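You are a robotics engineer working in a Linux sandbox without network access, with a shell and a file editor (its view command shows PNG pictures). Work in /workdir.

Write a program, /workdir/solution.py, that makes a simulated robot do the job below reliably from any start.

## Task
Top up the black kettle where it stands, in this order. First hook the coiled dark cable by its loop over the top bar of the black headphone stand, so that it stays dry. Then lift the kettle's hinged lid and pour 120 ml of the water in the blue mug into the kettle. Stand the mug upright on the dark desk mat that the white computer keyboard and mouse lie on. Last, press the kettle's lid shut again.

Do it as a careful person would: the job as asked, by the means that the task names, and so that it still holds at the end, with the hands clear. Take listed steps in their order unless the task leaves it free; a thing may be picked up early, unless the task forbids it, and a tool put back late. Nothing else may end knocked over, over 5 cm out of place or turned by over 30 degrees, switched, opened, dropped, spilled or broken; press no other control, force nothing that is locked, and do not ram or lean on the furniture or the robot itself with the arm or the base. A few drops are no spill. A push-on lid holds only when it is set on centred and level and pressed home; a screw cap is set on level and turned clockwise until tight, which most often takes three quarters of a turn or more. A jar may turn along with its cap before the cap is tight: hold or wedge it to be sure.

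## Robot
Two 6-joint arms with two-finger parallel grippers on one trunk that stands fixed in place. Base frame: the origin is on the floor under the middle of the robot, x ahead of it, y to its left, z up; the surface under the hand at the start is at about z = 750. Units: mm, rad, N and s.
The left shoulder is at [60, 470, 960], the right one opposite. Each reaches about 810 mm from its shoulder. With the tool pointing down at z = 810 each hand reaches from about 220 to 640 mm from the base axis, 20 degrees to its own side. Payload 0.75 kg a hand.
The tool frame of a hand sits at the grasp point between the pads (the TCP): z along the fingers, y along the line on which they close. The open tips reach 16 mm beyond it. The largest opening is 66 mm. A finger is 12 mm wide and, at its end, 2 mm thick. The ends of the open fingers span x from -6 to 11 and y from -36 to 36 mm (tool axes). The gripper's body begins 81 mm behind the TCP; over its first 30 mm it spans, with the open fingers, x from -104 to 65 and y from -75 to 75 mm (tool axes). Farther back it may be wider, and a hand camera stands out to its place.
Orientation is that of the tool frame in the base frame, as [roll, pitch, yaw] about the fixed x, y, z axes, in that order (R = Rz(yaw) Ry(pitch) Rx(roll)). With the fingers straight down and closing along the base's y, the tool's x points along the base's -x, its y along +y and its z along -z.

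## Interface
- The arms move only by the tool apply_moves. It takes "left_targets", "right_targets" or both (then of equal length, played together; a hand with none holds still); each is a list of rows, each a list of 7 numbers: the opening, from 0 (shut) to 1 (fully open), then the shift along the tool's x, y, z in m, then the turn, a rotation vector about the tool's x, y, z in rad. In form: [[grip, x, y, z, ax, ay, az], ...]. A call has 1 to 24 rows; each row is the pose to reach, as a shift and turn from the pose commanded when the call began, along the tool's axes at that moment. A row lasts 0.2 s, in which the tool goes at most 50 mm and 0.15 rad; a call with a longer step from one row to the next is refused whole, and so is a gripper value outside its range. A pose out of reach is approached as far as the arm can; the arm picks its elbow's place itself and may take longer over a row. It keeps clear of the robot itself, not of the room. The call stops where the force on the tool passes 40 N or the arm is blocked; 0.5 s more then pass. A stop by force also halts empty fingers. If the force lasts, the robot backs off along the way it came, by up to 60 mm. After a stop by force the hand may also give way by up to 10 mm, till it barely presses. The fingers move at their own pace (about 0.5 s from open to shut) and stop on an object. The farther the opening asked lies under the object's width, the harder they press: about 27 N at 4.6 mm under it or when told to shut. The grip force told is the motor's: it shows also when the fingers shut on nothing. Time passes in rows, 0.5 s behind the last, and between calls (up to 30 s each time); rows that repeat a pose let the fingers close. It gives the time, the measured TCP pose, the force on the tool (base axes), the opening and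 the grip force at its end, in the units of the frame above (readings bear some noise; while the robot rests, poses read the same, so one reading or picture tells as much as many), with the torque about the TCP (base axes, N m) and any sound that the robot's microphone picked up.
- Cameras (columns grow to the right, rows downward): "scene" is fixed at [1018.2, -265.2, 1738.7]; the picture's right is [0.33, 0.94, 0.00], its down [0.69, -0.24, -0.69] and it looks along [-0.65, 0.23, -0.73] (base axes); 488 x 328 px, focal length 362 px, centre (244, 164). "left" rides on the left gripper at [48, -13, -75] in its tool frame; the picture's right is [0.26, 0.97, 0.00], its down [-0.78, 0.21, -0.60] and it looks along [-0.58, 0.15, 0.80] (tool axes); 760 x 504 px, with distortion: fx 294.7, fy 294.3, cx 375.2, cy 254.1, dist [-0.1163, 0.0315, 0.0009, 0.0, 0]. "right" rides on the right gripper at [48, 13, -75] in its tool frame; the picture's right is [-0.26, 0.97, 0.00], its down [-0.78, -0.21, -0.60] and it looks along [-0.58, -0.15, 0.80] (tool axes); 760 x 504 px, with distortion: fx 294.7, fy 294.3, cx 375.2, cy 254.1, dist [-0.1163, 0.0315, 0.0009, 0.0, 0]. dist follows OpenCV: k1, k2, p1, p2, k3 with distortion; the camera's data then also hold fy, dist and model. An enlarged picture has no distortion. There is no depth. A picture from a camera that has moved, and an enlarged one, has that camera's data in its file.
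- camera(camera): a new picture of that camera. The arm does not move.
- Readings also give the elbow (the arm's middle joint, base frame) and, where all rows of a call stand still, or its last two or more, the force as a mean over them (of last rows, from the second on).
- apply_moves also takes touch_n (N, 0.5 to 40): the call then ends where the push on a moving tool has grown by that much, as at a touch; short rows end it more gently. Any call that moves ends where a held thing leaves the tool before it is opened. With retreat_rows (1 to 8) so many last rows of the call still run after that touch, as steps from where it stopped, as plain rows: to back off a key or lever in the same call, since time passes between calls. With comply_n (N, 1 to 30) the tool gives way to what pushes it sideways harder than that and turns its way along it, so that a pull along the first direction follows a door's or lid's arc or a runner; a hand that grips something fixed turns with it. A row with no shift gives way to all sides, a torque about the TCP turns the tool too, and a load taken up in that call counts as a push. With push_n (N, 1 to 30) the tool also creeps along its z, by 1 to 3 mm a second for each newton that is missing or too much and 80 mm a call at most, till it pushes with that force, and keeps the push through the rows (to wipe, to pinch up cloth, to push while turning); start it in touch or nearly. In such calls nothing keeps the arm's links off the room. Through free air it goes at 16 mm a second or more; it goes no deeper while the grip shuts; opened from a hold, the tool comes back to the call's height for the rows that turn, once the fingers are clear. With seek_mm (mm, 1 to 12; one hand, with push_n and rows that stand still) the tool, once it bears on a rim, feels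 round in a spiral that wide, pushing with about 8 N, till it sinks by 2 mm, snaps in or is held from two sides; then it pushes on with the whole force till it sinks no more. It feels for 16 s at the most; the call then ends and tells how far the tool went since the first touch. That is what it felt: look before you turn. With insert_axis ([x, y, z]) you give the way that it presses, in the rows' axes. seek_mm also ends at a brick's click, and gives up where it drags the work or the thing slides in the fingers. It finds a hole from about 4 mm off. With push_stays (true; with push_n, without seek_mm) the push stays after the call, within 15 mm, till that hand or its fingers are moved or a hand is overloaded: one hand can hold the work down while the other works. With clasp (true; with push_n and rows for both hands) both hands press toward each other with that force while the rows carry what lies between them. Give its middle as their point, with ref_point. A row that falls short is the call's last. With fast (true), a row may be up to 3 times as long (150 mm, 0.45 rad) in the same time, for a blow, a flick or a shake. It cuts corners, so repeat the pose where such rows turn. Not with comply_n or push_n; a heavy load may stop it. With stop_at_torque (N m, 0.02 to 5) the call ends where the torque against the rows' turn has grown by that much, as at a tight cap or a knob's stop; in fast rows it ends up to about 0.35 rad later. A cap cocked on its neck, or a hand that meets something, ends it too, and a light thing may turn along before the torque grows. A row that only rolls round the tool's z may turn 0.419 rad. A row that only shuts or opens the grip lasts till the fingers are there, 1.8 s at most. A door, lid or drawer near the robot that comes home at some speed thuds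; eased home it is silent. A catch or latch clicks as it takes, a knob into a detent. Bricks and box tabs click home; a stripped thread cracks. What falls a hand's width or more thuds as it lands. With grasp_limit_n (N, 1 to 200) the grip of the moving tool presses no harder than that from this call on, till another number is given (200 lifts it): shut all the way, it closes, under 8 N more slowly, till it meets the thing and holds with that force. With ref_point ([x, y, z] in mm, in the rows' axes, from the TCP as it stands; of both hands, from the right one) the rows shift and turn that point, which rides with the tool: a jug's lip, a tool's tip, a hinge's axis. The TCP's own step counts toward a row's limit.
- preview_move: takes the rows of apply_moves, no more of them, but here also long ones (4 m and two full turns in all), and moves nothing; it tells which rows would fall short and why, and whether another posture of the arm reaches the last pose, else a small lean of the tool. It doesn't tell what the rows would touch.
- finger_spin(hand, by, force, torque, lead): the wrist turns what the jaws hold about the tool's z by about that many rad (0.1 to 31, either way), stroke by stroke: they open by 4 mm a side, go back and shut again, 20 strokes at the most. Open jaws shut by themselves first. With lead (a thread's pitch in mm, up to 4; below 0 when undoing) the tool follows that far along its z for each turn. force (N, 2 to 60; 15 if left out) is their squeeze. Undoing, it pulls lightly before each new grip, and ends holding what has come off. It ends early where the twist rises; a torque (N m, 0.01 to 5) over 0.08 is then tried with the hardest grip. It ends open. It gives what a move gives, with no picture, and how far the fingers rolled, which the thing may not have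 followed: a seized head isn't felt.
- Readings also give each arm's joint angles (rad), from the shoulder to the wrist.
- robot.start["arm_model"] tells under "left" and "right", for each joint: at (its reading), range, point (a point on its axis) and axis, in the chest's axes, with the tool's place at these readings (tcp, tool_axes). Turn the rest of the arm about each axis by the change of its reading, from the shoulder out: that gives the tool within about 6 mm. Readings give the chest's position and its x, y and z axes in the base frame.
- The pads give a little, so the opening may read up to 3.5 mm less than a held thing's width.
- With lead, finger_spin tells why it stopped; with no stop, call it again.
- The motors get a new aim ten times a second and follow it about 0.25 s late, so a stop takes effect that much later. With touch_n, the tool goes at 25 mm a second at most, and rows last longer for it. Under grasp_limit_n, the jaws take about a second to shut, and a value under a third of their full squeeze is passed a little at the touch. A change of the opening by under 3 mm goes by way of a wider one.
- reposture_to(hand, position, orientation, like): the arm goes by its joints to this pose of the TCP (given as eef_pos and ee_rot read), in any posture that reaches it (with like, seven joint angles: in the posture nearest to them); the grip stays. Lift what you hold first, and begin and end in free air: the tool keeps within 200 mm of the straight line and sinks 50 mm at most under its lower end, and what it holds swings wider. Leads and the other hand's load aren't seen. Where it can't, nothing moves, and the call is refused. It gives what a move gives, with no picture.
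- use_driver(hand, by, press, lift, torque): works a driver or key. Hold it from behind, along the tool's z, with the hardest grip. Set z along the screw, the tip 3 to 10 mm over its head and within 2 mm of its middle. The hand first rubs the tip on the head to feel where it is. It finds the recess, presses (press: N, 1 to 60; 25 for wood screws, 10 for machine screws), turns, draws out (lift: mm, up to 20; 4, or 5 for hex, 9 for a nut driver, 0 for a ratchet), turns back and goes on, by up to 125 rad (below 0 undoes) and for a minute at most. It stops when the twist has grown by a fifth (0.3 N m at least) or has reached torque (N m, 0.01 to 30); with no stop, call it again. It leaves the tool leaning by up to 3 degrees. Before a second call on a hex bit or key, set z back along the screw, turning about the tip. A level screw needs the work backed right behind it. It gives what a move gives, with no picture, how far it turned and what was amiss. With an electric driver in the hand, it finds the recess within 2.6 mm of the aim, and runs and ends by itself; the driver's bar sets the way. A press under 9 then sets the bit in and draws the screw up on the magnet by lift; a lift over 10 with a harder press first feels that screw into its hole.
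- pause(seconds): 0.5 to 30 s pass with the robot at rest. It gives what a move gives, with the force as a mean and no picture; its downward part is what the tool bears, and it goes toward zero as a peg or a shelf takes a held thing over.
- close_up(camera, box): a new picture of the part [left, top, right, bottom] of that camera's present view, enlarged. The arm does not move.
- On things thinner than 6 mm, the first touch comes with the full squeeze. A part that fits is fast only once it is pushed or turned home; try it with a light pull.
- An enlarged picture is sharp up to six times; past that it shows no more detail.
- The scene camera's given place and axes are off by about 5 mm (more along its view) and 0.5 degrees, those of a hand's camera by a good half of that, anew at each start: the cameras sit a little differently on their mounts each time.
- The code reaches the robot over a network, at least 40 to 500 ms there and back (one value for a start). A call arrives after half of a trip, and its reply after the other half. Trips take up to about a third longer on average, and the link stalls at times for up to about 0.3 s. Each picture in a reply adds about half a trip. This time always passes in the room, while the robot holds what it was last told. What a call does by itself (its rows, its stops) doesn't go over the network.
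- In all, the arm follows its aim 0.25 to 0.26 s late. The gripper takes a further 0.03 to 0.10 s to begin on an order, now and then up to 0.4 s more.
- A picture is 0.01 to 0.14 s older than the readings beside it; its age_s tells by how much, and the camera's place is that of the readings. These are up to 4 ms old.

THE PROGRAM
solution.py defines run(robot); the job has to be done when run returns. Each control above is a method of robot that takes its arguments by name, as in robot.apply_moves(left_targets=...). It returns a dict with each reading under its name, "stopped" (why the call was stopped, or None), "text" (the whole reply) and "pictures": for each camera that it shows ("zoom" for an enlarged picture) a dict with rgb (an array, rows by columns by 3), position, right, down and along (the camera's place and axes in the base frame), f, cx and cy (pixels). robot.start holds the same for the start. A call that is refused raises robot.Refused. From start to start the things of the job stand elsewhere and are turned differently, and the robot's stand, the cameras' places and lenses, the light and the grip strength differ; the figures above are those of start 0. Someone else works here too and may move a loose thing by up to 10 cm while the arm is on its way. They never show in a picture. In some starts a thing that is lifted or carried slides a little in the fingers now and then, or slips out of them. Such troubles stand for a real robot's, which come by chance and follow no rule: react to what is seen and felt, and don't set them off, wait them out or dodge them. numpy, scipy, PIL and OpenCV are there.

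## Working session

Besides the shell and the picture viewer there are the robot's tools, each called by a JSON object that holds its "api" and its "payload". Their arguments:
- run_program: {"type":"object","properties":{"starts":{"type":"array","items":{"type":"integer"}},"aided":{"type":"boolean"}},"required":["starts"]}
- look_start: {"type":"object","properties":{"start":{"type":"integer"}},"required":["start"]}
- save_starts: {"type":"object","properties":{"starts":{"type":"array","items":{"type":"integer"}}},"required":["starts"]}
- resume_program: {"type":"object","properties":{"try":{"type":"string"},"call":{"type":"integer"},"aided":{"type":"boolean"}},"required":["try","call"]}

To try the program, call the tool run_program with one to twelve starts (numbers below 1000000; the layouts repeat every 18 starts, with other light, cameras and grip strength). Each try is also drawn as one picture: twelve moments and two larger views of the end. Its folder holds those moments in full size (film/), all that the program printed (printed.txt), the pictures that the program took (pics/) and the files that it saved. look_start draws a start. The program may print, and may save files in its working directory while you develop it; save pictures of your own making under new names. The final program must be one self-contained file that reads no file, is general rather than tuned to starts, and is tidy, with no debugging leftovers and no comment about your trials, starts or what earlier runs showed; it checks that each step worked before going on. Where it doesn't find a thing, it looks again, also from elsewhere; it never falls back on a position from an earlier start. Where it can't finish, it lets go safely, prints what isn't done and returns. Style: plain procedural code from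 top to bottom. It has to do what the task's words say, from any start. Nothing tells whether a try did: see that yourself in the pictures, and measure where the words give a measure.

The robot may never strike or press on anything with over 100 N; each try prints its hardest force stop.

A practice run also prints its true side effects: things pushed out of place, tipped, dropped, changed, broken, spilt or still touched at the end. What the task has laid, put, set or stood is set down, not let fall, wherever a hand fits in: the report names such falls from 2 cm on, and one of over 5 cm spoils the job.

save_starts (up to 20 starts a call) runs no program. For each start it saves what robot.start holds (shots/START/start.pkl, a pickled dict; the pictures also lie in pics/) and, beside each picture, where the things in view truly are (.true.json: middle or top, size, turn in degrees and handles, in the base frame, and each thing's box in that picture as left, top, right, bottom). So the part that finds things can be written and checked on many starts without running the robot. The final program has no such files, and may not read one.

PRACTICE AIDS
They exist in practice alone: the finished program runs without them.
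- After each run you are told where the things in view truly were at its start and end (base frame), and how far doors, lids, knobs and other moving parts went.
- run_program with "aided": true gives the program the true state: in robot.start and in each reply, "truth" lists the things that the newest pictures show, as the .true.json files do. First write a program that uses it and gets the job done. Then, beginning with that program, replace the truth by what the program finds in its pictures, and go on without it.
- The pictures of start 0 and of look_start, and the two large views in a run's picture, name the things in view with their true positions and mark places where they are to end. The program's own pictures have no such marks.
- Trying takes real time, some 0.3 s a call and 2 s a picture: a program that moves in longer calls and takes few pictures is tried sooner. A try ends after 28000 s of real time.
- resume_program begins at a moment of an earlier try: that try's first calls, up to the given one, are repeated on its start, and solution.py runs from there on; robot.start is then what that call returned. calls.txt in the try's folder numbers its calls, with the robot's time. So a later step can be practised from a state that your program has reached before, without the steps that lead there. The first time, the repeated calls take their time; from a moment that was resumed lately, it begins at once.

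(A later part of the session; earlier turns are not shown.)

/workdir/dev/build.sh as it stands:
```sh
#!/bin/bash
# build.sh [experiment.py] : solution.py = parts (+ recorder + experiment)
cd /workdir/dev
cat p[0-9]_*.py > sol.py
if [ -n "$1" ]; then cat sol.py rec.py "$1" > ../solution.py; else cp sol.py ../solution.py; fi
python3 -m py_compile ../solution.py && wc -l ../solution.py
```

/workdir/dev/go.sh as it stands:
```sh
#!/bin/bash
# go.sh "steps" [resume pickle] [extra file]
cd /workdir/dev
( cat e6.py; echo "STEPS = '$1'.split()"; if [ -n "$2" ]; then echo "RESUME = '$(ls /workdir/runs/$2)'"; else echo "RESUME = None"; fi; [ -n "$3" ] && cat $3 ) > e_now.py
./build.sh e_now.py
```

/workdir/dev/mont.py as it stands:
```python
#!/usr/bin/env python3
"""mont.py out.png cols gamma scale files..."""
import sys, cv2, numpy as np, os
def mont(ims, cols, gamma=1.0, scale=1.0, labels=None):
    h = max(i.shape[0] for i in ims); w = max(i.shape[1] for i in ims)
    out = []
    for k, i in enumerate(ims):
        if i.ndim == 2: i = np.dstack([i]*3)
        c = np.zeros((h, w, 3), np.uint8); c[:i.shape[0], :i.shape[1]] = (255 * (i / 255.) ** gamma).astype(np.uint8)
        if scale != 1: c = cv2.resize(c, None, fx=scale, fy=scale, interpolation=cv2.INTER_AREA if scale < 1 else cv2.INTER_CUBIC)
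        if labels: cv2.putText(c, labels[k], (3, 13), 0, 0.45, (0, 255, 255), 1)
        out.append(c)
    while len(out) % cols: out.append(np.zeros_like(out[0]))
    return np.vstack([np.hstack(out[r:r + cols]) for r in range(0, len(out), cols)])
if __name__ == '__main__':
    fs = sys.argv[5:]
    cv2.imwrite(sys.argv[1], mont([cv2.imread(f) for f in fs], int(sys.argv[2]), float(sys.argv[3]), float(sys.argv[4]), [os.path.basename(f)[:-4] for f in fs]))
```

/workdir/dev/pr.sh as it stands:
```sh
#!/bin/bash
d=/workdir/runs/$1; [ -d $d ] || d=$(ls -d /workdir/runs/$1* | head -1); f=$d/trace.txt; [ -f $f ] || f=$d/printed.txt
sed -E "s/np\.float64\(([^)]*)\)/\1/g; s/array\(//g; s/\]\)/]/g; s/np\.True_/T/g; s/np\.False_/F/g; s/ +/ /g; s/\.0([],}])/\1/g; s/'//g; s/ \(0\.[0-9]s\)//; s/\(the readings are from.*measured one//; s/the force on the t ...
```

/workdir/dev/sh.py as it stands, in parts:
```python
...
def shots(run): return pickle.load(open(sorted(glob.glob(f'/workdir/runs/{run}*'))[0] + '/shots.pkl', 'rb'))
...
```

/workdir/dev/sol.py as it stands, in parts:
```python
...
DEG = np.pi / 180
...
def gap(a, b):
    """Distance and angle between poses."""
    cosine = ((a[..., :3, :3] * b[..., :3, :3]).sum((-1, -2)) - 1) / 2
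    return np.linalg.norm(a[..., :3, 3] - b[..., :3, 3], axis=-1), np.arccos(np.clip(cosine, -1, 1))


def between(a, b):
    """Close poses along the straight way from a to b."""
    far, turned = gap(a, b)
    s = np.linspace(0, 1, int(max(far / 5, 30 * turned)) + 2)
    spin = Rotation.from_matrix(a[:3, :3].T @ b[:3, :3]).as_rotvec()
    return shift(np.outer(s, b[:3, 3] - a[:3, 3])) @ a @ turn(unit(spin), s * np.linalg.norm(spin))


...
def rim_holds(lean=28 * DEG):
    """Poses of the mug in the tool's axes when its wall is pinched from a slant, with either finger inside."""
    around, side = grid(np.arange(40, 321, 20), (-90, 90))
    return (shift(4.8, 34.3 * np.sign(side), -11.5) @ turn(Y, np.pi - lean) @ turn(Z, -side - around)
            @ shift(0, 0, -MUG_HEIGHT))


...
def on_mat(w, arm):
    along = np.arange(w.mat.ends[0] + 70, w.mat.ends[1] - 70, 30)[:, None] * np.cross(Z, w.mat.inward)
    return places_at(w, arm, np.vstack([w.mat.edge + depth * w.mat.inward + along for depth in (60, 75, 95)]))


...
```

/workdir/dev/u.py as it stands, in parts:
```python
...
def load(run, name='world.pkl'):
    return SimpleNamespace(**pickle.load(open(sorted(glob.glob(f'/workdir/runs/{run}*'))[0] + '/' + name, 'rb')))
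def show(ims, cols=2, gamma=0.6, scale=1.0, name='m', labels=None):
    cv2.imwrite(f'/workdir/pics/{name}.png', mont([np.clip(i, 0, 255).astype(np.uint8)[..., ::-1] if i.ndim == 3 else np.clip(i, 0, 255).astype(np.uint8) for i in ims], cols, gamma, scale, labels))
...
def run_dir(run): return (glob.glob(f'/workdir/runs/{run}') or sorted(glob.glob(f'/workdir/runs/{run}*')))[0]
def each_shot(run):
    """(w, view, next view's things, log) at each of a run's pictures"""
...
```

```bash
cd /workdir/dev; sed -i 's/The mug.s pose, turned to where its handle shows blue beside it, or else just so far that the handle is hidden\./The mug, turned to where its handle shows blue beside it, or else just so far that the handle is hidden./' p3_things.py; ./build.sh; cat old5/p[0-9]_*.py > sol_old.py; cat > t105.py <<'E'
from u import *
import sol as N, sol_old as O
def same(a, b):
    if isinstance(a, SimpleNamespace): return all(same(v, vars(b)[k]) for k, v in vars(a).items())
    if isinstance(a, (list, tuple)): return len(a) == len(b) and all(same(x, y) for x, y in zip(a, b))
    if a is None or b is None: return a is b
    return np.shape(a) == np.shape(b) and np.allclose(a, b, atol=1e-5)
for n in ('MUG', 'KETTLE', 'LID', 'LID_KNOB', 'STAND', 'CABLE', 'LOOP', 'FINGER_SOLIDS'): print(n, same(getattr(N, n), getattr(O, n)), end=' ')
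print(N.SURVEY == O.SURVEY, N.SURVEY_MORE == O.SURVEY_MORE)
w = load('038_start85', 'find_things.pkl')
def both(name, *a, **k):
    r = []
    for M in (N, O):
        for v in w.views: v.cache = {}
        for v in a:
            if hasattr(v, 'cache'): v.cache = {}
        r.append(getattr(M, name)(*a, **k))
    print(name, same(*r), end='; ', flush=True)
both('calibrate', w); both('find_mat', w)
for n in ('mug', 'cable', 'kettle', 'stand'): both('search', w, n, w.views)
both('register', w, [v for v in w.views if v.camera == 'left'][0])
arm = w.arms['left']; w.lid = 80 * DEG; tilts = np.linspace(42, 82, 5) * DEG
both('pourings', w, arm, rim_holds(), tilts, 50); both('takings', w, arm, w.things['mug']); both('settings', w, arm, rim_holds(), on_mat(w, arm)); both('swings', w, arm, 0.0, 1.4)
a, b = rim_holds()[:2]; print(same(N.between(a, b), O.between(a, b, int(max(np.multiply(gap(a, b), (0.2, 30)))) + 2)))
for w, v, nxt, L in each_shot('038_start85'):
    if v.call > 80 and v.call % 3 == 0:
        both('fit_mug', v, w.things['mug'], (10, 6, 3), (0.1, 0.1)); both('refit', w, 'kettle', v)
E
python3 t105.py
```

```text
2052 ../solution.py
MUG True KETTLE True LID True LID_KNOB True STAND True CABLE True LOOP True FINGER_SOLIDS True True True
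calibrate True; find_mat True; search True; search True; search True; search True; register True; pourings True; takings True; settings True; swings True; True
fit_mug True; refit True; fit_mug True; refit True; fit_mug True; refit True; fit_mug True; refit True; fit_mug True; refit True; fit_mug True; refit True; fit_mug True; refit True; fit_mug True; refit True; fit_mug True; refit True; fit_mug True; refit True; fit_mug True; refit True; fit_mug True; refit True; 
```

```bash
cd /workdir/dev; ./go.sh "survey find_things hang_cable open_lid top_up mug_to_mat shut_lid" ""; df -h /workdir | tail -1; du -sh ../runs
```

```text
2158 ../solution.py
/dev/vda        252G   23G   59G  28% /
21G	../runs
```

{"api": "run_program", "payload": {"starts": [91,92,93,94,95,96,97,98,99,100,101,102], "aided": true}}

```text
start 91: the program ran to its end; ended at 413 s after 162 calls; force stops 0; side effects: none; picture: runs/039_start91/film.png
truly, at the start (base frame, mm): coiled cable middle [267.0, -280.0, 757.0], turned -126.0 degrees; headphone stand top [432.0, -458.0, 1020.0], turned -176.0 degrees; kettle lid middle [421.0, -93.0, 949.0], turned to -0.0 degrees (shut 0.0, open 82.0); mug middle [399.0, 215.0, 797.0], turned 38.0 degrees; kettle middle [420.0, -121.0, 848.0], turned -90.0 degrees; desk mat middle [666.0, 255.0, 751.0], turned -91.0 degrees; kettle switch middle [323.0, -145.0, 772.0], turned to -0.0 degrees (shut 0.0, open 14.0); headphone stand middle [433.0, -467.0, 890.0], turned -176.0 degrees
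truly, at the end (base frame, mm): coiled cable middle [440.0, -450.0, 982.0], turned -7.0 degrees; headphone stand top [432.0, -458.0, 1020.0], turned -176.0 degrees; kettle lid middle [421.0, -93.0, 949.0], turned to -0.0 degrees (shut 0.0, open 82.0); mug middle [576.0, 256.0, 800.0], turned 106.0 degrees; kettle middle [420.0, -121.0, 848.0], turned -90.0 degrees; desk mat middle [666.0, 255.0, 751.0], turned -91.0 degrees
truly, parts that move: kettle lid turns from 0 (shut) to 82 (open) degrees: -0 at the start, -0 to 81.7 on the way, -0 at the end; kettle switch turns from 0 (shut) to 14 (open) degrees: -0 at the start, -0 to -0 on the way, 0 at the end; space key slides from 0 (shut) to 2 (open) mm: -0 at the start, -0 to -0 on the way, -0 at the end; right alt key slides from 0 (shut) to 2 (open) mm: -0 at the start, -0 to -0 on the way, -0 at the end; number pad comma key slides from 0 (shut) to 2 (open) mm: -0 at the start, -0 to -0 on the way, -0 at the end; mouse wheel turns from 0 (shut) to 360 (open) degrees: 0 at the start, 0 to 0 on the way, 0 at the end; number pad point key slides from 0 (shut) to 2 (open) mm: -0 at the start, -0 to -0 on the way, -0 at the end; mouse button slides from 0 (shut) to 1 (open) mm: -0 at the start, -0 to -0 on the way, -0 at the end
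poured 121 ml

start 92: the program ran to its end; ended at 457 s after 168 calls; force stops 0; side effects: none; picture: runs/039_start92/film.png
truly, at the start (base frame, mm): coiled cable middle [328.0, -363.0, 757.0], turned 87.0 degrees; headphone stand top [476.0, -439.0, 1020.0], turned -171.0 degrees; kettle lid middle [367.0, -39.0, 949.0], turned to -0.0 degrees (shut 0.0, open 82.0); mug middle [364.0, 172.0, 797.0], turned 88.0 degrees; kettle middle [379.0, -64.0, 848.0], turned -64.0 degrees; desk mat middle [716.0, 255.0, 751.0], turned -91.0 degrees; kettle switch middle [303.0, -129.0, 772.0], turned to -0.0 degrees (shut 0.0, open 14.0)
truly, at the end (base frame, mm): coiled cable middle [481.0, -430.0, 980.0], turned -21.0 degrees; headphone stand top [476.0, -439.0, 1020.0], turned -171.0 degrees; kettle lid middle [366.0, -40.0, 949.0], turned to -0.0 degrees (shut 0.0, open 82.0); mug middle [610.0, 339.0, 800.0], turned 148.0 degrees; kettle middle [378.0, -65.0, 848.0], turned -63.0 degrees; desk mat middle [716.0, 255.0, 751.0], turned -91.0 degrees; kettle switch middle [303.0, -130.0, 772.0], turned to 0.0 degrees (shut 0.0, open 14.0)
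truly, parts that move: kettle lid turns from 0 (shut) to 82 (open) degrees: -0 at the start, -0 to 81.8 on the way, -0 at the end; kettle switch turns from 0 (shut) to 14 (open) degrees: -0 at the start, -0 to -0 on the way, 0 at the end; arrow down key slides from 0 (shut) to 2 (open) mm: -0 at the start, -0 to -0 on the way, -0 at the end; arrow left key slides from 0 (shut) to 2 (open) mm: -0 at the start, -0 to -0 on the way, -0 at the end; arrow right key slides from 0 (shut) to 2 (open) mm: -0 at the start, -0 to -0 on the way, -0 at the end; right ctrl key slides from 0 (shut) to 2 (open) mm: -0 at the start, -0 to -0 on the way, -0 at the end; number pad zero key slides from 0 (shut) to 2 (open) mm: -0 at the start, -0 to -0 on the way, -0 at the end; menu key slides from 0 (shut) to 2 (open) mm: -0 at the start, -0 to -0 on the way, -0 at the end
poured 120 ml

start 93: the program ran to its end; ended at 466 s after 160 calls; force stops 0; side effects: none; picture: runs/039_start93/film.png
truly, at the start (base frame, mm): coiled cable middle [382.0, -229.0, 757.0], turned 4.0 degrees; headphone stand top [468.0, -373.0, 1020.0], turned -177.0 degrees; kettle lid middle [384.0, -22.0, 949.0], turned to -0.0 degrees (shut 0.0, open 82.0); mug middle [439.0, 202.0, 797.0], turned 62.0 degrees; kettle middle [412.0, -23.0, 848.0], turned -2.0 degrees; desk mat middle [716.0, 305.0, 751.0], turned -91.0 degrees; kettle switch middle [433.0, -120.0, 772.0], turned to -0.0 degrees (shut 0.0, open 14.0); headphone stand middle [468.0, -382.0, 890.0], turned -177.0 degrees
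truly, at the end (base frame, mm): coiled cable middle [471.0, -367.0, 977.0], turned 12.0 degrees; headphone stand top [468.0, -373.0, 1020.0], turned -177.0 degrees; kettle lid middle [382.0, -23.0, 949.0], turned to -0.0 degrees (shut 0.0, open 82.0); mug middle [616.0, 381.0, 800.0], turned 132.0 degrees; kettle middle [410.0, -24.0, 848.0], turned -1.0 degrees; desk mat middle [716.0, 305.0, 751.0], turned -91.0 degrees
truly, parts that move: kettle lid turns from 0 (shut) to 82 (open) degrees: -0 at the start, -0 to 75 on the way, -0 at the end; kettle switch turns from 0 (shut) to 14 (open) degrees: -0 at the start, -0 to -0 on the way, 0 at the end; number pad comma key slides from 0 (shut) to 2 (open) mm: -0 at the start, -0 to -0 on the way, -0 at the end; number pad point key slides from 0 (shut) to 2 (open) mm: -0 at the start, -0 to -0 on the way, -0 at the end; number pad ok key slides from 0 (shut) to 2 (open) mm: -0 at the start, -0 to -0 on the way, -0 at the end; mouse button slides from 0 (shut) to 1 (open) mm: -0 at the start, -0 to -0 on the way, -0 at the end; number pad zero key slides from 0 (shut) to 2 (open) mm: -0 at the start, -0 to -0 on the way, -0 at the end; arrow right key slides from 0 (shut) to 2 (open) mm: -0 at the start, -0 to -0 on the way, -0 at the end
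poured 122 ml

start 94: the program ran to its end; ended at 430 s after 167 calls; force stops 0; side effects: none; picture: runs/039_start94/film.png
truly, at the start (base frame, mm): coiled cable middle [263.0, -118.0, 757.0], turned -167.0 degrees; headphone stand top [314.0, -391.0, 1020.0], turned -152.0 degrees; kettle lid middle [421.0, -43.0, 949.0], turned to -0.0 degrees (shut 0.0, open 82.0); mug middle [332.0, 288.0, 797.0], turned -88.0 degrees; kettle middle [420.0, -71.0, 848.0], turned -90.0 degrees; desk mat middle [666.0, 305.0, 751.0], turned -91.0 degrees; kettle switch middle [323.0, -95.0, 772.0], turned to -0.0 degrees (shut 0.0, open 14.0); headphone stand middle [318.0, -399.0, 890.0], turned -152.0 degrees
truly, at the end (base frame, mm): coiled cable middle [310.0, -383.0, 976.0], turned 80.0 degrees; headphone stand top [314.0, -391.0, 1020.0], turned -152.0 degrees; kettle lid middle [421.0, -44.0, 949.0], turned to -0.0 degrees (shut 0.0, open 82.0); mug middle [596.0, 262.0, 800.0], turned -12.0 degrees; kettle middle [421.0, -72.0, 848.0], turned -90.0 degrees; desk mat middle [666.0, 305.0, 751.0], turned -91.0 degrees; headphone stand middle [318.0, -399.0, 890.0], turned -152.0 degrees
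truly, parts that move: kettle lid turns from 0 (shut) to 82 (open) degrees: -0 at the start, -0 to 81.8 on the way, -0 at the end; kettle switch turns from 0 (shut) to 14 (open) degrees: -0 at the start, -0 to -0 on the way, 0 at the end; right alt key slides from 0 (shut) to 2 (open) mm: -0 at the start, -0 to -0 on the way, -0 at the end; menu key slides from 0 (shut) to 2 (open) mm: -0 at the start, -0 to -0 on the way, -0 at the end; space key slides from 0 (shut) to 2 (open) mm: -0 at the start, -0 to -0 on the way, -0 at the end; alt key slides from 0 (shut) to 2 (open) mm: -0 at the start, -0 to -0 on the way, -0 at the end; number pad comma key slides from 0 (shut) to 2 (open) mm: -0 at the start, -0 to -0 on the way, -0 at the end; number pad point key slides from 0 (shut) to 2 (open) mm: -0 at the start, -0 to -0 on the way, -0 at the end
poured 120 ml

start 95: the program ran to its end; ended at 397 s after 155 calls; force stops 0; side effects: none; picture: runs/039_start95/film.png
truly, at the start (base frame, mm): coiled cable middle [287.0, -229.0, 757.0], turned -72.0 degrees; headphone stand top [452.0, -302.0, 1020.0], turned 178.0 degrees; kettle lid middle [412.0, 6.0, 949.0], turned to -0.0 degrees (shut 0.0, open 82.0); mug middle [374.0, 180.0, 797.0], turned -38.0 degrees; kettle middle [384.0, 8.0, 848.0], turned 177.0 degrees; desk mat middle [716.0, 355.0, 751.0], turned -91.0 degrees; kettle switch middle [364.0, 105.0, 772.0], turned to -0.0 degrees (shut 0.0, open 14.0); headphone stand middle [452.0, -311.0, 890.0], turned 178.0 degrees
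truly, at the end (base frame, mm): coiled cable middle [455.0, -304.0, 977.0], turned 4.0 degrees; headphone stand top [452.0, -302.0, 1020.0], turned 177.0 degrees; kettle lid middle [411.0, 6.0, 949.0], turned to -0.0 degrees (shut 0.0, open 82.0); mug middle [634.0, 341.0, 800.0], turned 62.0 degrees; kettle middle [383.0, 8.0, 848.0], turned 177.0 degrees; desk mat middle [716.0, 355.0, 751.0], turned -91.0 degrees
truly, parts that move: kettle lid turns from 0 (shut) to 82 (open) degrees: -0 at the start, -0 to 82 on the way, -0 at the end; kettle switch turns from 0 (shut) to 14 (open) degrees: -0 at the start, -0 to -0 on the way, 0 at the end; mouse button slides from 0 (shut) to 1 (open) mm: -0 at the start, -0 to -0 on the way, -0 at the end; number pad point key slides from 0 (shut) to 2 (open) mm: -0 at the start, -0 to -0 on the way, -0 at the end; number pad comma key slides from 0 (shut) to 2 (open) mm: -0 at the start, -0 to -0 on the way, -0 at the end; number pad zero key slides from 0 (shut) to 2 (open) mm: -0 at the start, -0 to -0 on the way, -0 at the end; arrow right key slides from 0 (shut) to 2 (open) mm: -0 at the start, -0 to -0 on the way, -0 at the end; arrow down key slides from 0 (shut) to 2 (open) mm: -0 at the start, -0 to -0 on the way, -0 at the end
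poured 122 ml

start 96: the program ran to its end; ended at 382 s after 161 calls; force stops 0; side effects: none; picture: runs/039_start96/film.png
truly, at the start (base frame, mm): coiled cable middle [291.0, -177.0, 757.0], turned -141.0 degrees; headphone stand top [423.0, -202.0, 1021.0], turned -90.0 degrees; kettle lid middle [372.0, 9.0, 949.0], turned to -0.0 degrees (shut 0.0, open 82.0); mug middle [343.0, 403.0, 797.0], turned 94.0 degrees; kettle middle [344.0, 4.0, 848.0], turned -169.0 degrees; desk mat middle [666.0, 405.0, 751.0], turned -91.0 degrees; kettle switch middle [302.0, 94.0, 772.0], turned to -0.0 degrees (shut 0.0, open 14.0); headphone stand middle [435.0, -201.0, 891.0], turned -90.0 degrees
truly, at the end (base frame, mm): coiled cable middle [420.0, -199.0, 977.0], turned 67.0 degrees; headphone stand top [423.0, -202.0, 1021.0], turned -90.0 degrees; kettle lid middle [372.0, 8.0, 949.0], turned to -0.0 degrees (shut 0.0, open 82.0); mug middle [559.0, 278.0, 800.0], turned 153.0 degrees; kettle middle [344.0, 3.0, 848.0], turned -169.0 degrees; desk mat middle [666.0, 405.0, 751.0], turned -91.0 degrees
truly, parts that move: kettle lid turns from 0 (shut) to 82 (open) degrees: -0 at the start, -0 to 81.8 on the way, -0 at the end; kettle switch turns from 0 (shut) to 14 (open) degrees: -0 at the start, -0 to -0 on the way, 0 at the end; arrow left key slides from 0 (shut) to 2 (open) mm: -0 at the start, -0 to -0 on the way, -0 at the end; arrow down key slides from 0 (shut) to 2 (open) mm: -0 at the start, -0 to -0 on the way, -0 at the end; right ctrl key slides from 0 (shut) to 2 (open) mm: -0 at the start, -0 to -0 on the way, -0 at the end; arrow right key slides from 0 (shut) to 2 (open) mm: -0 at the start, -0 to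 -0 on the way, -0 at the end; menu key slides from 0 (shut) to 2 (open) mm: -0 at the start, -0 to -0 on the way, -0 at the end; number pad zero key slides from 0 (shut) to 2 (open) mm: -0 at the start, -0 to -0 on the way, -0 at the end
poured 124 ml

start 97: the program ran to its end; ended at 376 s after 151 calls; force stops 0; side effects: none; picture: runs/039_start97/film.png
truly, at the start (base frame, mm): coiled cable middle [337.0, -213.0, 757.0], turned -50.0 degrees; headphone stand top [473.0, -252.0, 1021.0], turned -90.0 degrees; kettle lid middle [440.0, 0.0, 949.0], turned to -0.0 degrees (shut 0.0, open 82.0); mug middle [332.0, 223.0, 797.0], turned 0.0 degrees; kettle middle [412.0, 3.0, 848.0], turned 174.0 degrees; desk mat middle [716.0, 355.0, 751.0], turned -91.0 degrees; kettle switch middle [399.0, 102.0, 772.0], turned to -0.0 degrees (shut 0.0, open 14.0); headphone stand middle [485.0, -251.0, 891.0], turned -90.0 degrees
truly, at the end (base frame, mm): coiled cable middle [477.0, -250.0, 977.0], turned 45.0 degrees; headphone stand top [473.0, -252.0, 1021.0], turned -90.0 degrees; kettle lid middle [437.0, 0.0, 949.0], turned to -0.0 degrees (shut 0.0, open 82.0); mug middle [617.0, 323.0, 800.0], turned 124.0 degrees; kettle middle [409.0, 2.0, 848.0], turned 176.0 degrees; desk mat middle [716.0, 355.0, 751.0], turned -91.0 degrees
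truly, parts that move: kettle lid turns from 0 (shut) to 82 (open) degrees: -0 at the start, -0 to 82 on the way, -0 at the end; kettle switch turns from 0 (shut) to 14 (open) degrees: -0 at the start, -0 to -0 on the way, 0 at the end; number pad comma key slides from 0 (shut) to 2 (open) mm: -0 at the start, -0 to -0 on the way, -0 at the end; mouse button slides from 0 (shut) to 1 (open) mm: -0 at the start, -0 to -0 on the way, -0 at the end; number pad zero key slides from 0 (shut) to 2 (open) mm: -0 at the start, -0 to -0 on the way, -0 at the end; number pad equals key slides from 0 (shut) to 2 (open) mm: -0 at the start, -0 to -0 on the way, -0 at the end; number pad point key slides from 0 (shut) to 2 (open) mm: -0 at the start, -0 to -0 on the way, -0 at the end; number pad ok key slides from 0 (shut) to 2 (open) mm: -0 at the start, -0 to -0 on the way, -0 at the end
poured 122 ml

start 98: the program ran to its end; ended at 384 s after 150 calls; force stops 0; side effects: none; picture: runs/039_start98/film.png
truly, at the start (base frame, mm): coiled cable middle [294.0, -203.0, 757.0], turned 74.0 degrees; headphone stand top [373.0, -392.0, 1020.0], turned 34.0 degrees; kettle lid middle [471.0, -44.0, 949.0], turned to -0.0 degrees (shut 0.0, open 82.0); mug middle [426.0, 149.0, 797.0], turned -131.0 degrees; kettle middle [470.0, -72.0, 848.0], turned -90.0 degrees; desk mat middle [716.0, 305.0, 751.0], turned -91.0 degrees; kettle switch middle [373.0, -96.0, 772.0], turned to -0.0 degrees (shut 0.0, open 14.0); headphone stand middle [368.0, -385.0, 890.0], turned 34.0 degrees
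truly, at the end (base frame, mm): coiled cable middle [376.0, -403.0, 977.0], turned -151.0 degrees; headphone stand top [373.0, -392.0, 1020.0], turned 34.0 degrees; kettle lid middle [470.0, -44.0, 949.0], turned to -0.0 degrees (shut 0.0, open 82.0); mug middle [612.0, 328.0, 800.0], turned -174.0 degrees; kettle middle [470.0, -72.0, 848.0], turned -90.0 degrees; desk mat middle [716.0, 305.0, 751.0], turned -91.0 degrees; headphone stand middle [368.0, -385.0, 890.0], turned 34.0 degrees
truly, parts that move: kettle lid turns from 0 (shut) to 82 (open) degrees: -0 at the start, -0 to 81.8 on the way, -0 at the end; kettle switch turns from 0 (shut) to 14 (open) degrees: -0 at the start, -0 to -0 on the way, 0 at the end; number pad comma key slides from 0 (shut) to 2 (open) mm: -0 at the start, -0 to -0 on the way, -0 at the end; mouse wheel turns from 0 (shut) to 360 (open) degrees: 0 at the start, 0 to 0 on the way, 0 at the end; number pad point key slides from 0 (shut) to 2 (open) mm: -0 at the start, -0 to -0 on the way, -0 at the end; mouse button slides from 0 (shut) to 1 (open) mm: -0 at the start, -0 to -0 on the way, -0 at the end; number pad ok key slides from 0 (shut) to 2 (open) mm: -0 at the start, -0 to -0 on the way, -0 at the end; number pad three key slides from 0 (shut) to 2 (open) mm: -0 at the start, -0 to -0 on the way, -0 at the end
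poured 119 ml

start 99: the program ran to its end; ended at 440 s after 159 calls; force stops 0; side effects: none; picture: runs/039_start99/film.png
truly, at the start (base frame, mm): coiled cable middle [246.0, -202.0, 757.0], turned 165.0 degrees; headphone stand top [393.0, -263.0, 1020.0], turned -89.0 degrees; kettle lid middle [371.0, 38.0, 949.0], turned to -0.0 degrees (shut 0.0, open 82.0); mug middle [353.0, 355.0, 797.0], turned 29.0 degrees; kettle middle [376.0, 10.0, 848.0], turned -79.0 degrees; desk mat middle [666.0, 355.0, 751.0], turned -91.0 degrees; kettle switch middle [286.0, -32.0, 772.0], turned to -0.0 degrees (shut 0.0, open 14.0); headphone stand middle [402.0, -263.0, 890.0], turned -89.0 degrees
truly, at the end (base frame, mm): coiled cable middle [381.0, -266.0, 976.0], turned -108.0 degrees; headphone stand top [393.0, -263.0, 1020.0], turned -89.0 degrees; kettle lid middle [371.0, 37.0, 949.0], turned to -0.0 degrees (shut 0.0, open 82.0); mug middle [564.0, 327.0, 800.0], turned 153.0 degrees; kettle middle [376.0, 10.0, 848.0], turned -79.0 degrees; desk mat middle [666.0, 355.0, 751.0], turned -91.0 degrees; headphone stand middle [402.0, -263.0, 890.0], turned -89.0 degrees
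truly, parts that move: kettle lid turns from 0 (shut) to 82 (open) degrees: -0 at the start, -0 to 81.8 on the way, -0 at the end; kettle switch turns from 0 (shut) to 14 (open) degrees: -0 at the start, -0 to -0 on the way, 0 at the end; menu key slides from 0 (shut) to 2 (open) mm: -0 at the start, -0 to -0 on the way, -0 at the end; right ctrl key slides from 0 (shut) to 2 (open) mm: -0 at the start, -0 to -0 on the way, -0 at the end; right alt key slides from 0 (shut) to 2 (open) mm: -0 at the start, -0 to -0 on the way, -0 at the end; arrow left key slides from 0 (shut) to 2 (open) mm: -0 at the start, -0 to -0 on the way, -0 at the end; arrow down key slides from 0 (shut) to 2 (open) mm: -0 at the start, -0 to -0 on the way, -0 at the end; space key slides from 0 (shut) to 2 (open) mm: -0 at the start, -0 to -0 on the way, -0 at the end
poured 124 ml

start 100: the program ran to its end; ended at 445 s after 190 calls; force stops 0; side effects: none; picture: runs/039_start100/film.png
truly, at the start (base frame, mm): coiled cable middle [248.0, -232.0, 757.0], turned -54.0 degrees; headphone stand top [423.0, -302.0, 1021.0], turned -90.0 degrees; kettle lid middle [349.0, -30.0, 949.0], turned to -0.0 degrees (shut 0.0, open 82.0); mug middle [302.0, 188.0, 797.0], turned 143.0 degrees; kettle middle [323.0, -20.0, 848.0], turned 159.0 degrees; desk mat middle [666.0, 305.0, 751.0], turned -91.0 degrees; headphone stand middle [435.0, -301.0, 891.0], turned -90.0 degrees
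truly, at the end (base frame, mm): coiled cable middle [419.0, -293.0, 984.0], turned 89.0 degrees; headphone stand top [423.0, -302.0, 1021.0], turned -90.0 degrees; kettle lid middle [348.0, -30.0, 949.0], turned to -0.0 degrees (shut 0.0, open 82.0); mug middle [598.0, 238.0, 800.0], turned 9.0 degrees; kettle middle [322.0, -19.0, 848.0], turned 159.0 degrees; desk mat middle [666.0, 305.0, 751.0], turned -91.0 degrees; headphone stand middle [435.0, -301.0, 891.0], turned -90.0 degrees
truly, parts that move: kettle lid turns from 0 (shut) to 82 (open) degrees: -0 at the start, -0 to 81.9 on the way, -0 at the end; kettle switch turns from 0 (shut) to 14 (open) degrees: -0 at the start, -0 to -0 on the way, 0 at the end; right alt key slides from 0 (shut) to 2 (open) mm: -0 at the start, -0 to -0 on the way, -0 at the end; menu key slides from 0 (shut) to 2 (open) mm: -0 at the start, -0 to -0 on the way, -0 at the end; space key slides from 0 (shut) to 2 (open) mm: -0 at the start, -0 to -0 on the way, -0 at the end; right ctrl key slides from 0 (shut) to 2 (open) mm: -0 at the start, -0 to -0 on the way, -0 at the end; number pad comma key slides from 0 (shut) to 2 (open) mm: -0 at the start, -0 to -0 on the way, -0 at the end; number pad point key slides from 0 (shut) to 2 (open) mm: -0 at the start, -0 to -0 on the way, -0 at the end
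poured 116 ml

start 101: the program ran to its end; ended at 446 s after 171 calls; force stops 0; side effects: none; picture: runs/039_start101/film.png
truly, at the start (base frame, mm): coiled cable middle [248.0, -399.0, 757.0], turned 78.0 degrees; headphone stand top [409.0, -454.0, 1020.0], turned 160.0 degrees; kettle lid middle [338.0, -107.0, 949.0], turned to -0.0 degrees (shut 0.0, open 82.0); mug middle [290.0, 103.0, 797.0], turned 55.0 degrees; kettle middle [322.0, -131.0, 848.0], turned -122.0 degrees; desk mat middle [666.0, 255.0, 751.0], turned -91.0 degrees; headphone stand middle [406.0, -462.0, 890.0], turned 160.0 degrees
truly, at the end (base frame, mm): coiled cable middle [412.0, -451.0, 977.0], turned -58.0 degrees; headphone stand top [409.0, -454.0, 1020.0], turned 160.0 degrees; kettle lid middle [336.0, -108.0, 949.0], turned to -0.0 degrees (shut 0.0, open 82.0); mug middle [570.0, 292.0, 800.0], turned 129.0 degrees; kettle middle [320.0, -131.0, 848.0], turned -124.0 degrees; desk mat middle [666.0, 255.0, 751.0], turned -91.0 degrees; kettle switch middle [227.0, -98.0, 772.0], turned to 0.0 degrees (shut 0.0, open 14.0)
truly, parts that move: kettle lid turns from 0 (shut) to 82 (open) degrees: -0 at the start, -0 to 81.8 on the way, -0 at the end; kettle switch turns from 0 (shut) to 14 (open) degrees: -0 at the start, -0 to -0 on the way, 0 at the end; space key slides from 0 (shut) to 2 (open) mm: -0 at the start, -0 to -0 on the way, -0 at the end; number pad zero key slides from 0 (shut) to 2 (open) mm: -0 at the start, -0 to -0 on the way, -0 at the end; number pad point key slides from 0 (shut) to 2 (open) mm: -0 at the start, -0 to -0 on the way, -0 at the end; arrow right key slides from 0 (shut) to 2 (open) mm: -0 at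 the start, -0 to -0 on the way, -0 at the end; number pad comma key slides from 0 (shut) to 2 (open) mm: -0 at the start, -0 to -0 on the way, -0 at the end; arrow down key slides from 0 (shut) to 2 (open) mm: -0 at the start, -0 to -0 on the way, -0 at the end
poured 122 ml

start 102: the program ran to its end; ended at 443 s after 165 calls; force stops 0; side effects: none; picture: runs/039_start102/film.png
truly, at the start (base frame, mm): coiled cable middle [256.0, -280.0, 757.0], turned -4.0 degrees; headphone stand top [415.0, -457.0, 1020.0], turned 156.0 degrees; kettle lid middle [309.0, -57.0, 949.0], turned to -0.0 degrees (shut 0.0, open 82.0); mug middle [406.0, 187.0, 797.0], turned -160.0 degrees; kettle middle [329.0, -38.0, 848.0], turned 45.0 degrees; desk mat middle [666.0, 255.0, 751.0], turned -91.0 degrees; kettle switch middle [415.0, -88.0, 772.0], turned to -0.0 degrees (shut 0.0, open 14.0)
truly, at the end (base frame, mm): coiled cable middle [411.0, -446.0, 982.0], turned 171.0 degrees; headphone stand top [415.0, -457.0, 1020.0], turned 156.0 degrees; kettle lid middle [310.0, -56.0, 949.0], turned to -0.0 degrees (shut 0.0, open 82.0); mug middle [587.0, 205.0, 800.0], turned -62.0 degrees; kettle middle [330.0, -36.0, 848.0], turned 47.0 degrees; desk mat middle [666.0, 255.0, 751.0], turned -91.0 degrees
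truly, parts that move: kettle lid turns from 0 (shut) to 82 (open) degrees: -0 at the start, -0 to 82 on the way, -0 at the end; kettle switch turns from 0 (shut) to 14 (open) degrees: -0 at the start, -0 to -0 on the way, 0 at the end; number pad comma key slides from 0 (shut) to 2 (open) mm: -0 at the start, -0 to -0 on the way, -0 at the end; number pad point key slides from 0 (shut) to 2 (open) mm: -0 at the start, -0 to -0 on the way, -0 at the end; number pad zero key slides from 0 (shut) to 2 (open) mm: -0 at the start, -0 to -0 on the way, -0 at the end; arrow right key slides from 0 (shut) to 2 (open) mm: -0 at the start, -0 to -0 on the way, -0 at the end; number pad ok key slides from 0 (shut) to 2 (open) mm: -0 at the start, -0 to -0 on the way, -0 at the end; number pad three key slides from 0 (shut) to 2 (open) mm: -0 at the start, -0 to -0 on the way, -0 at the end
poured 125 ml
```

View /workdir/runs/039_start100/film.png

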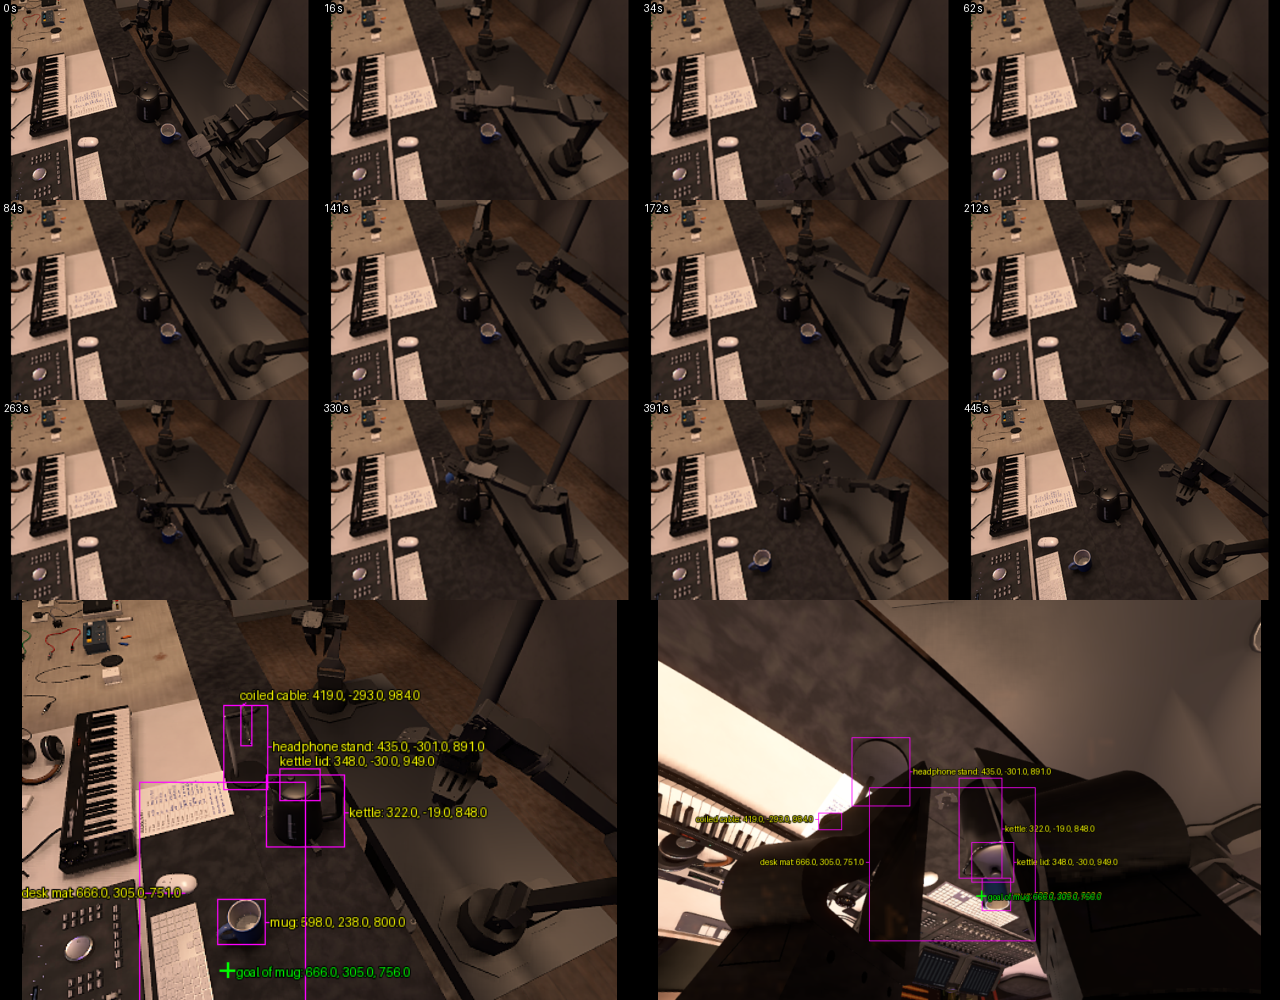

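```bash
cd /workdir/dev; ls ../runs/039_start100 ../runs/039_start100/film; ./pr.sh 039_start100 | grep -v -E "fit_mug|refit|watch|travel" | sed -n '/== hang_cable/,/CHECKPOINT hang_cable/p'; ./pr.sh 039_start91 | grep -v -E "fit_mug|refit|watch|travel" | sed -n '/== hang_cable/,/CHECKPOINT hang_cable/p'
```

```text
../runs/039_start100:
calls.txt
film
film.png
find_things.pkl
hang_cable.pkl
log.pkl
mug_to_mat.pkl
open_lid.pkl
pics
pour.pkl
printed.txt
set_mug.pkl
shots.pkl
shut_lid.pkl
solution.py
take_mug.pkl
top_up.pkl
trace.txt

../runs/039_start100/film:
00_0s.png
01_16s.png
02_34s.png
03_62s.png
04_84s.png
05_141s.png
06_172s.png
07_212s.png
08_263s.png
09_330s.png
10_391s.png
11_445s.png
== hang_cable
 [42] plan_cable right -> [-0.65 0.17 -0.74] (6.0s)
 [44] confirm cable -> (True 0.63 [238.4 -218.7 -56.0] 750.4 {[248 -232 757] -54 t0})
 [45] glide 10 right -> ([-1.09 -1.26 -0.23] F [-6.4 -3.8 6.3] w 37.8)
 [46] confirm cable -> (True 0.63 [237.6 -219.4 -54.2] 750 {[248 -232 757] -54 t0})
 [47] glide 10 right -> ([1.31 0.69 0.7 ] F [-7.5 -4 6.7] w 37.8)
 [48] grip 0 right -> 12.5
 [49] glide 12 right -> ([0.66 0.57 1.64] F [3.2 -0.1 -10] w 12.4)
 [50] seat_cable right -> (True 0.38 [7.27 31.7 15.4] [-0.65 -0.03 -0.76] {[252 -230 827] -53 t3})
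 [54] seat_cable right -> (True 0.19 [7.61 32.6 15.7] [-0.66 -0.05 -0.75] {[345 -290 1025] 89 t90})
 [55] confirm stand -> (T 0.25 [442.2 -310.6 -178.7] 750 {top: [423 -302 1021] -90})
 [56] glide 8 right -> ([-0.19 -1.19 0.34] F [-5.5 -7.4 4.3] w 12.3)
 [57] seat_cable right -> (True 0.18 [7.84 32.7 15.7] [-0.66 -0.06 -0.75] {[360 -291 1016] 89 t89})
 [58] confirm stand -> (T 0.2 [442.2 -310.6 -178.7] 750 {top: [423 -302 1021] -90})
 [59] glide 8 right -> ([0.5  0.23 0.48] F [-6.6 -6.4 4.7] w 12.3)
 [60] grip 22.0 right -> 22.6
 [61] glide 8 right -> ([-0.32 0.55 -0.45] F [-2.3 -10.5 4.5] w 22.6)
 [63] confirm stand -> (True 0.46 [439.0 -307.6 178.0] 751.4 {top: [423 -302 1021] -90})
 [63] hanging_support -> 0.5371098546055839
CHECKPOINT hang_cable call 65
== hang_cable
 [40] plan_cable right -> [0.33 0.58 -0.74] (11.3s)
 [43] confirm cable -> (True 0.66 [276.9 -263.8 -125.1] 750.1 {[267 -280 757] -126 t0})
 [44] glide 10 right -> ([-0.58 -0.27 0.92] F [-1.2 -3.5 5.2] w 38.1)
 [45] confirm cable -> (True 0.6 [277.4 -264.5  -124.3] 749.3 {[267 -280 757] -126 t0})
 [46] glide 10 right -> ([-0.69 -1.42 0.8 ] F [-6.3 -12.1 9.1] w 37.9)
 [47] grip 0 right -> 11.8
 [48] glide 12 right -> ([-1.19 -1.27 -2.31] F [-1 -2.4 -9.7] w 11.8)
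 [49] seat_cable right -> (True 0.46 [8.86 -28.9 15.3] [-0.66 -0.  -0.75] {[262 -273 825] -134 t1})
 [52] seat_cable right -> (True 0.34 [8.79 -29.1  14.5] [-0.69 0.02 -0.72] {[436 -371 1045] 17 t91})
 [52] confirm stand -> (True 0.67 [430.8 -473.4 92.4] 750.4 {top: [432 -458 1020] -176})
 [53] glide 8 right -> ([-0.16 -0.32 -0. ] F [10.4 12.4 -1.6] w 11.7)
 [54] seat_cable right -> (True 0.27 [8.79 -29.0 14.2] [-0.7  0.02 -0.72] {[442 -386 1038] 14 t88})
 [54] confirm stand -> (True 0.67 [431.8 -471.8 88.9] 749.6 {top: [432 -458 1020] -176})
 [55] glide 8 right -> ([0.13 -0.06 -0.6 ] F [0 2.8 6.6] w 11.7)
 [56] grip 22.0 right -> 21.6
 [57] glide 8 right -> ([0.17 0.36 1.42] F [2.8 -1.2 -10.4] w 21.6)
 [59] confirm stand -> (True 0.51 [431.5 -471.1 91.3] 749.3 {top: [432 -458 1020] -176})
 [59] hanging_support -> 0.4536388586624785
CHECKPOINT hang_cable call 60
```

```bash
cd /workdir/dev; cat > t106.py <<'E'
from u import *
ims = []
for run, call in (('039_start100', 63), ('039_start91', 59)):
    S = pickle.load(open(run_dir(run) + '/shots.pkl', 'rb'))
    ims.append(next(v for v in S if v.call == call).rgb)
show(ims, 2, 0.5)
E
python3 t106.py; for s in 91 92 93 94 95 96 97 98 99 100 101 102; do echo $s $(grep hanging_support ../runs/039_start$s/trace.txt | sed -E 's/.*-> ([0-9.]{4}).*/\1/') $(grep -c "search" ../runs/039_start$s/trace.txt) $(grep -c SOUND ../runs/039_start$s/trace.txt) $(grep SOUND ../runs/039_start$s/trace.txt | sed 's/.*heard: //'); done
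```

```text
91 0.45 4 1 click
92 0.50 4 1 click
93 0.47 4 2 click click
94 0.51 4 1 click
95 0.46 4 1 click
96 0.56 4 1 click
97 0.59 4 1 click
98 0.50 4 1 click
99 0.53 4 1 click
100 0.53 4 1 click
101 0.45 4 1 click
102 0.59 4 1 click
```

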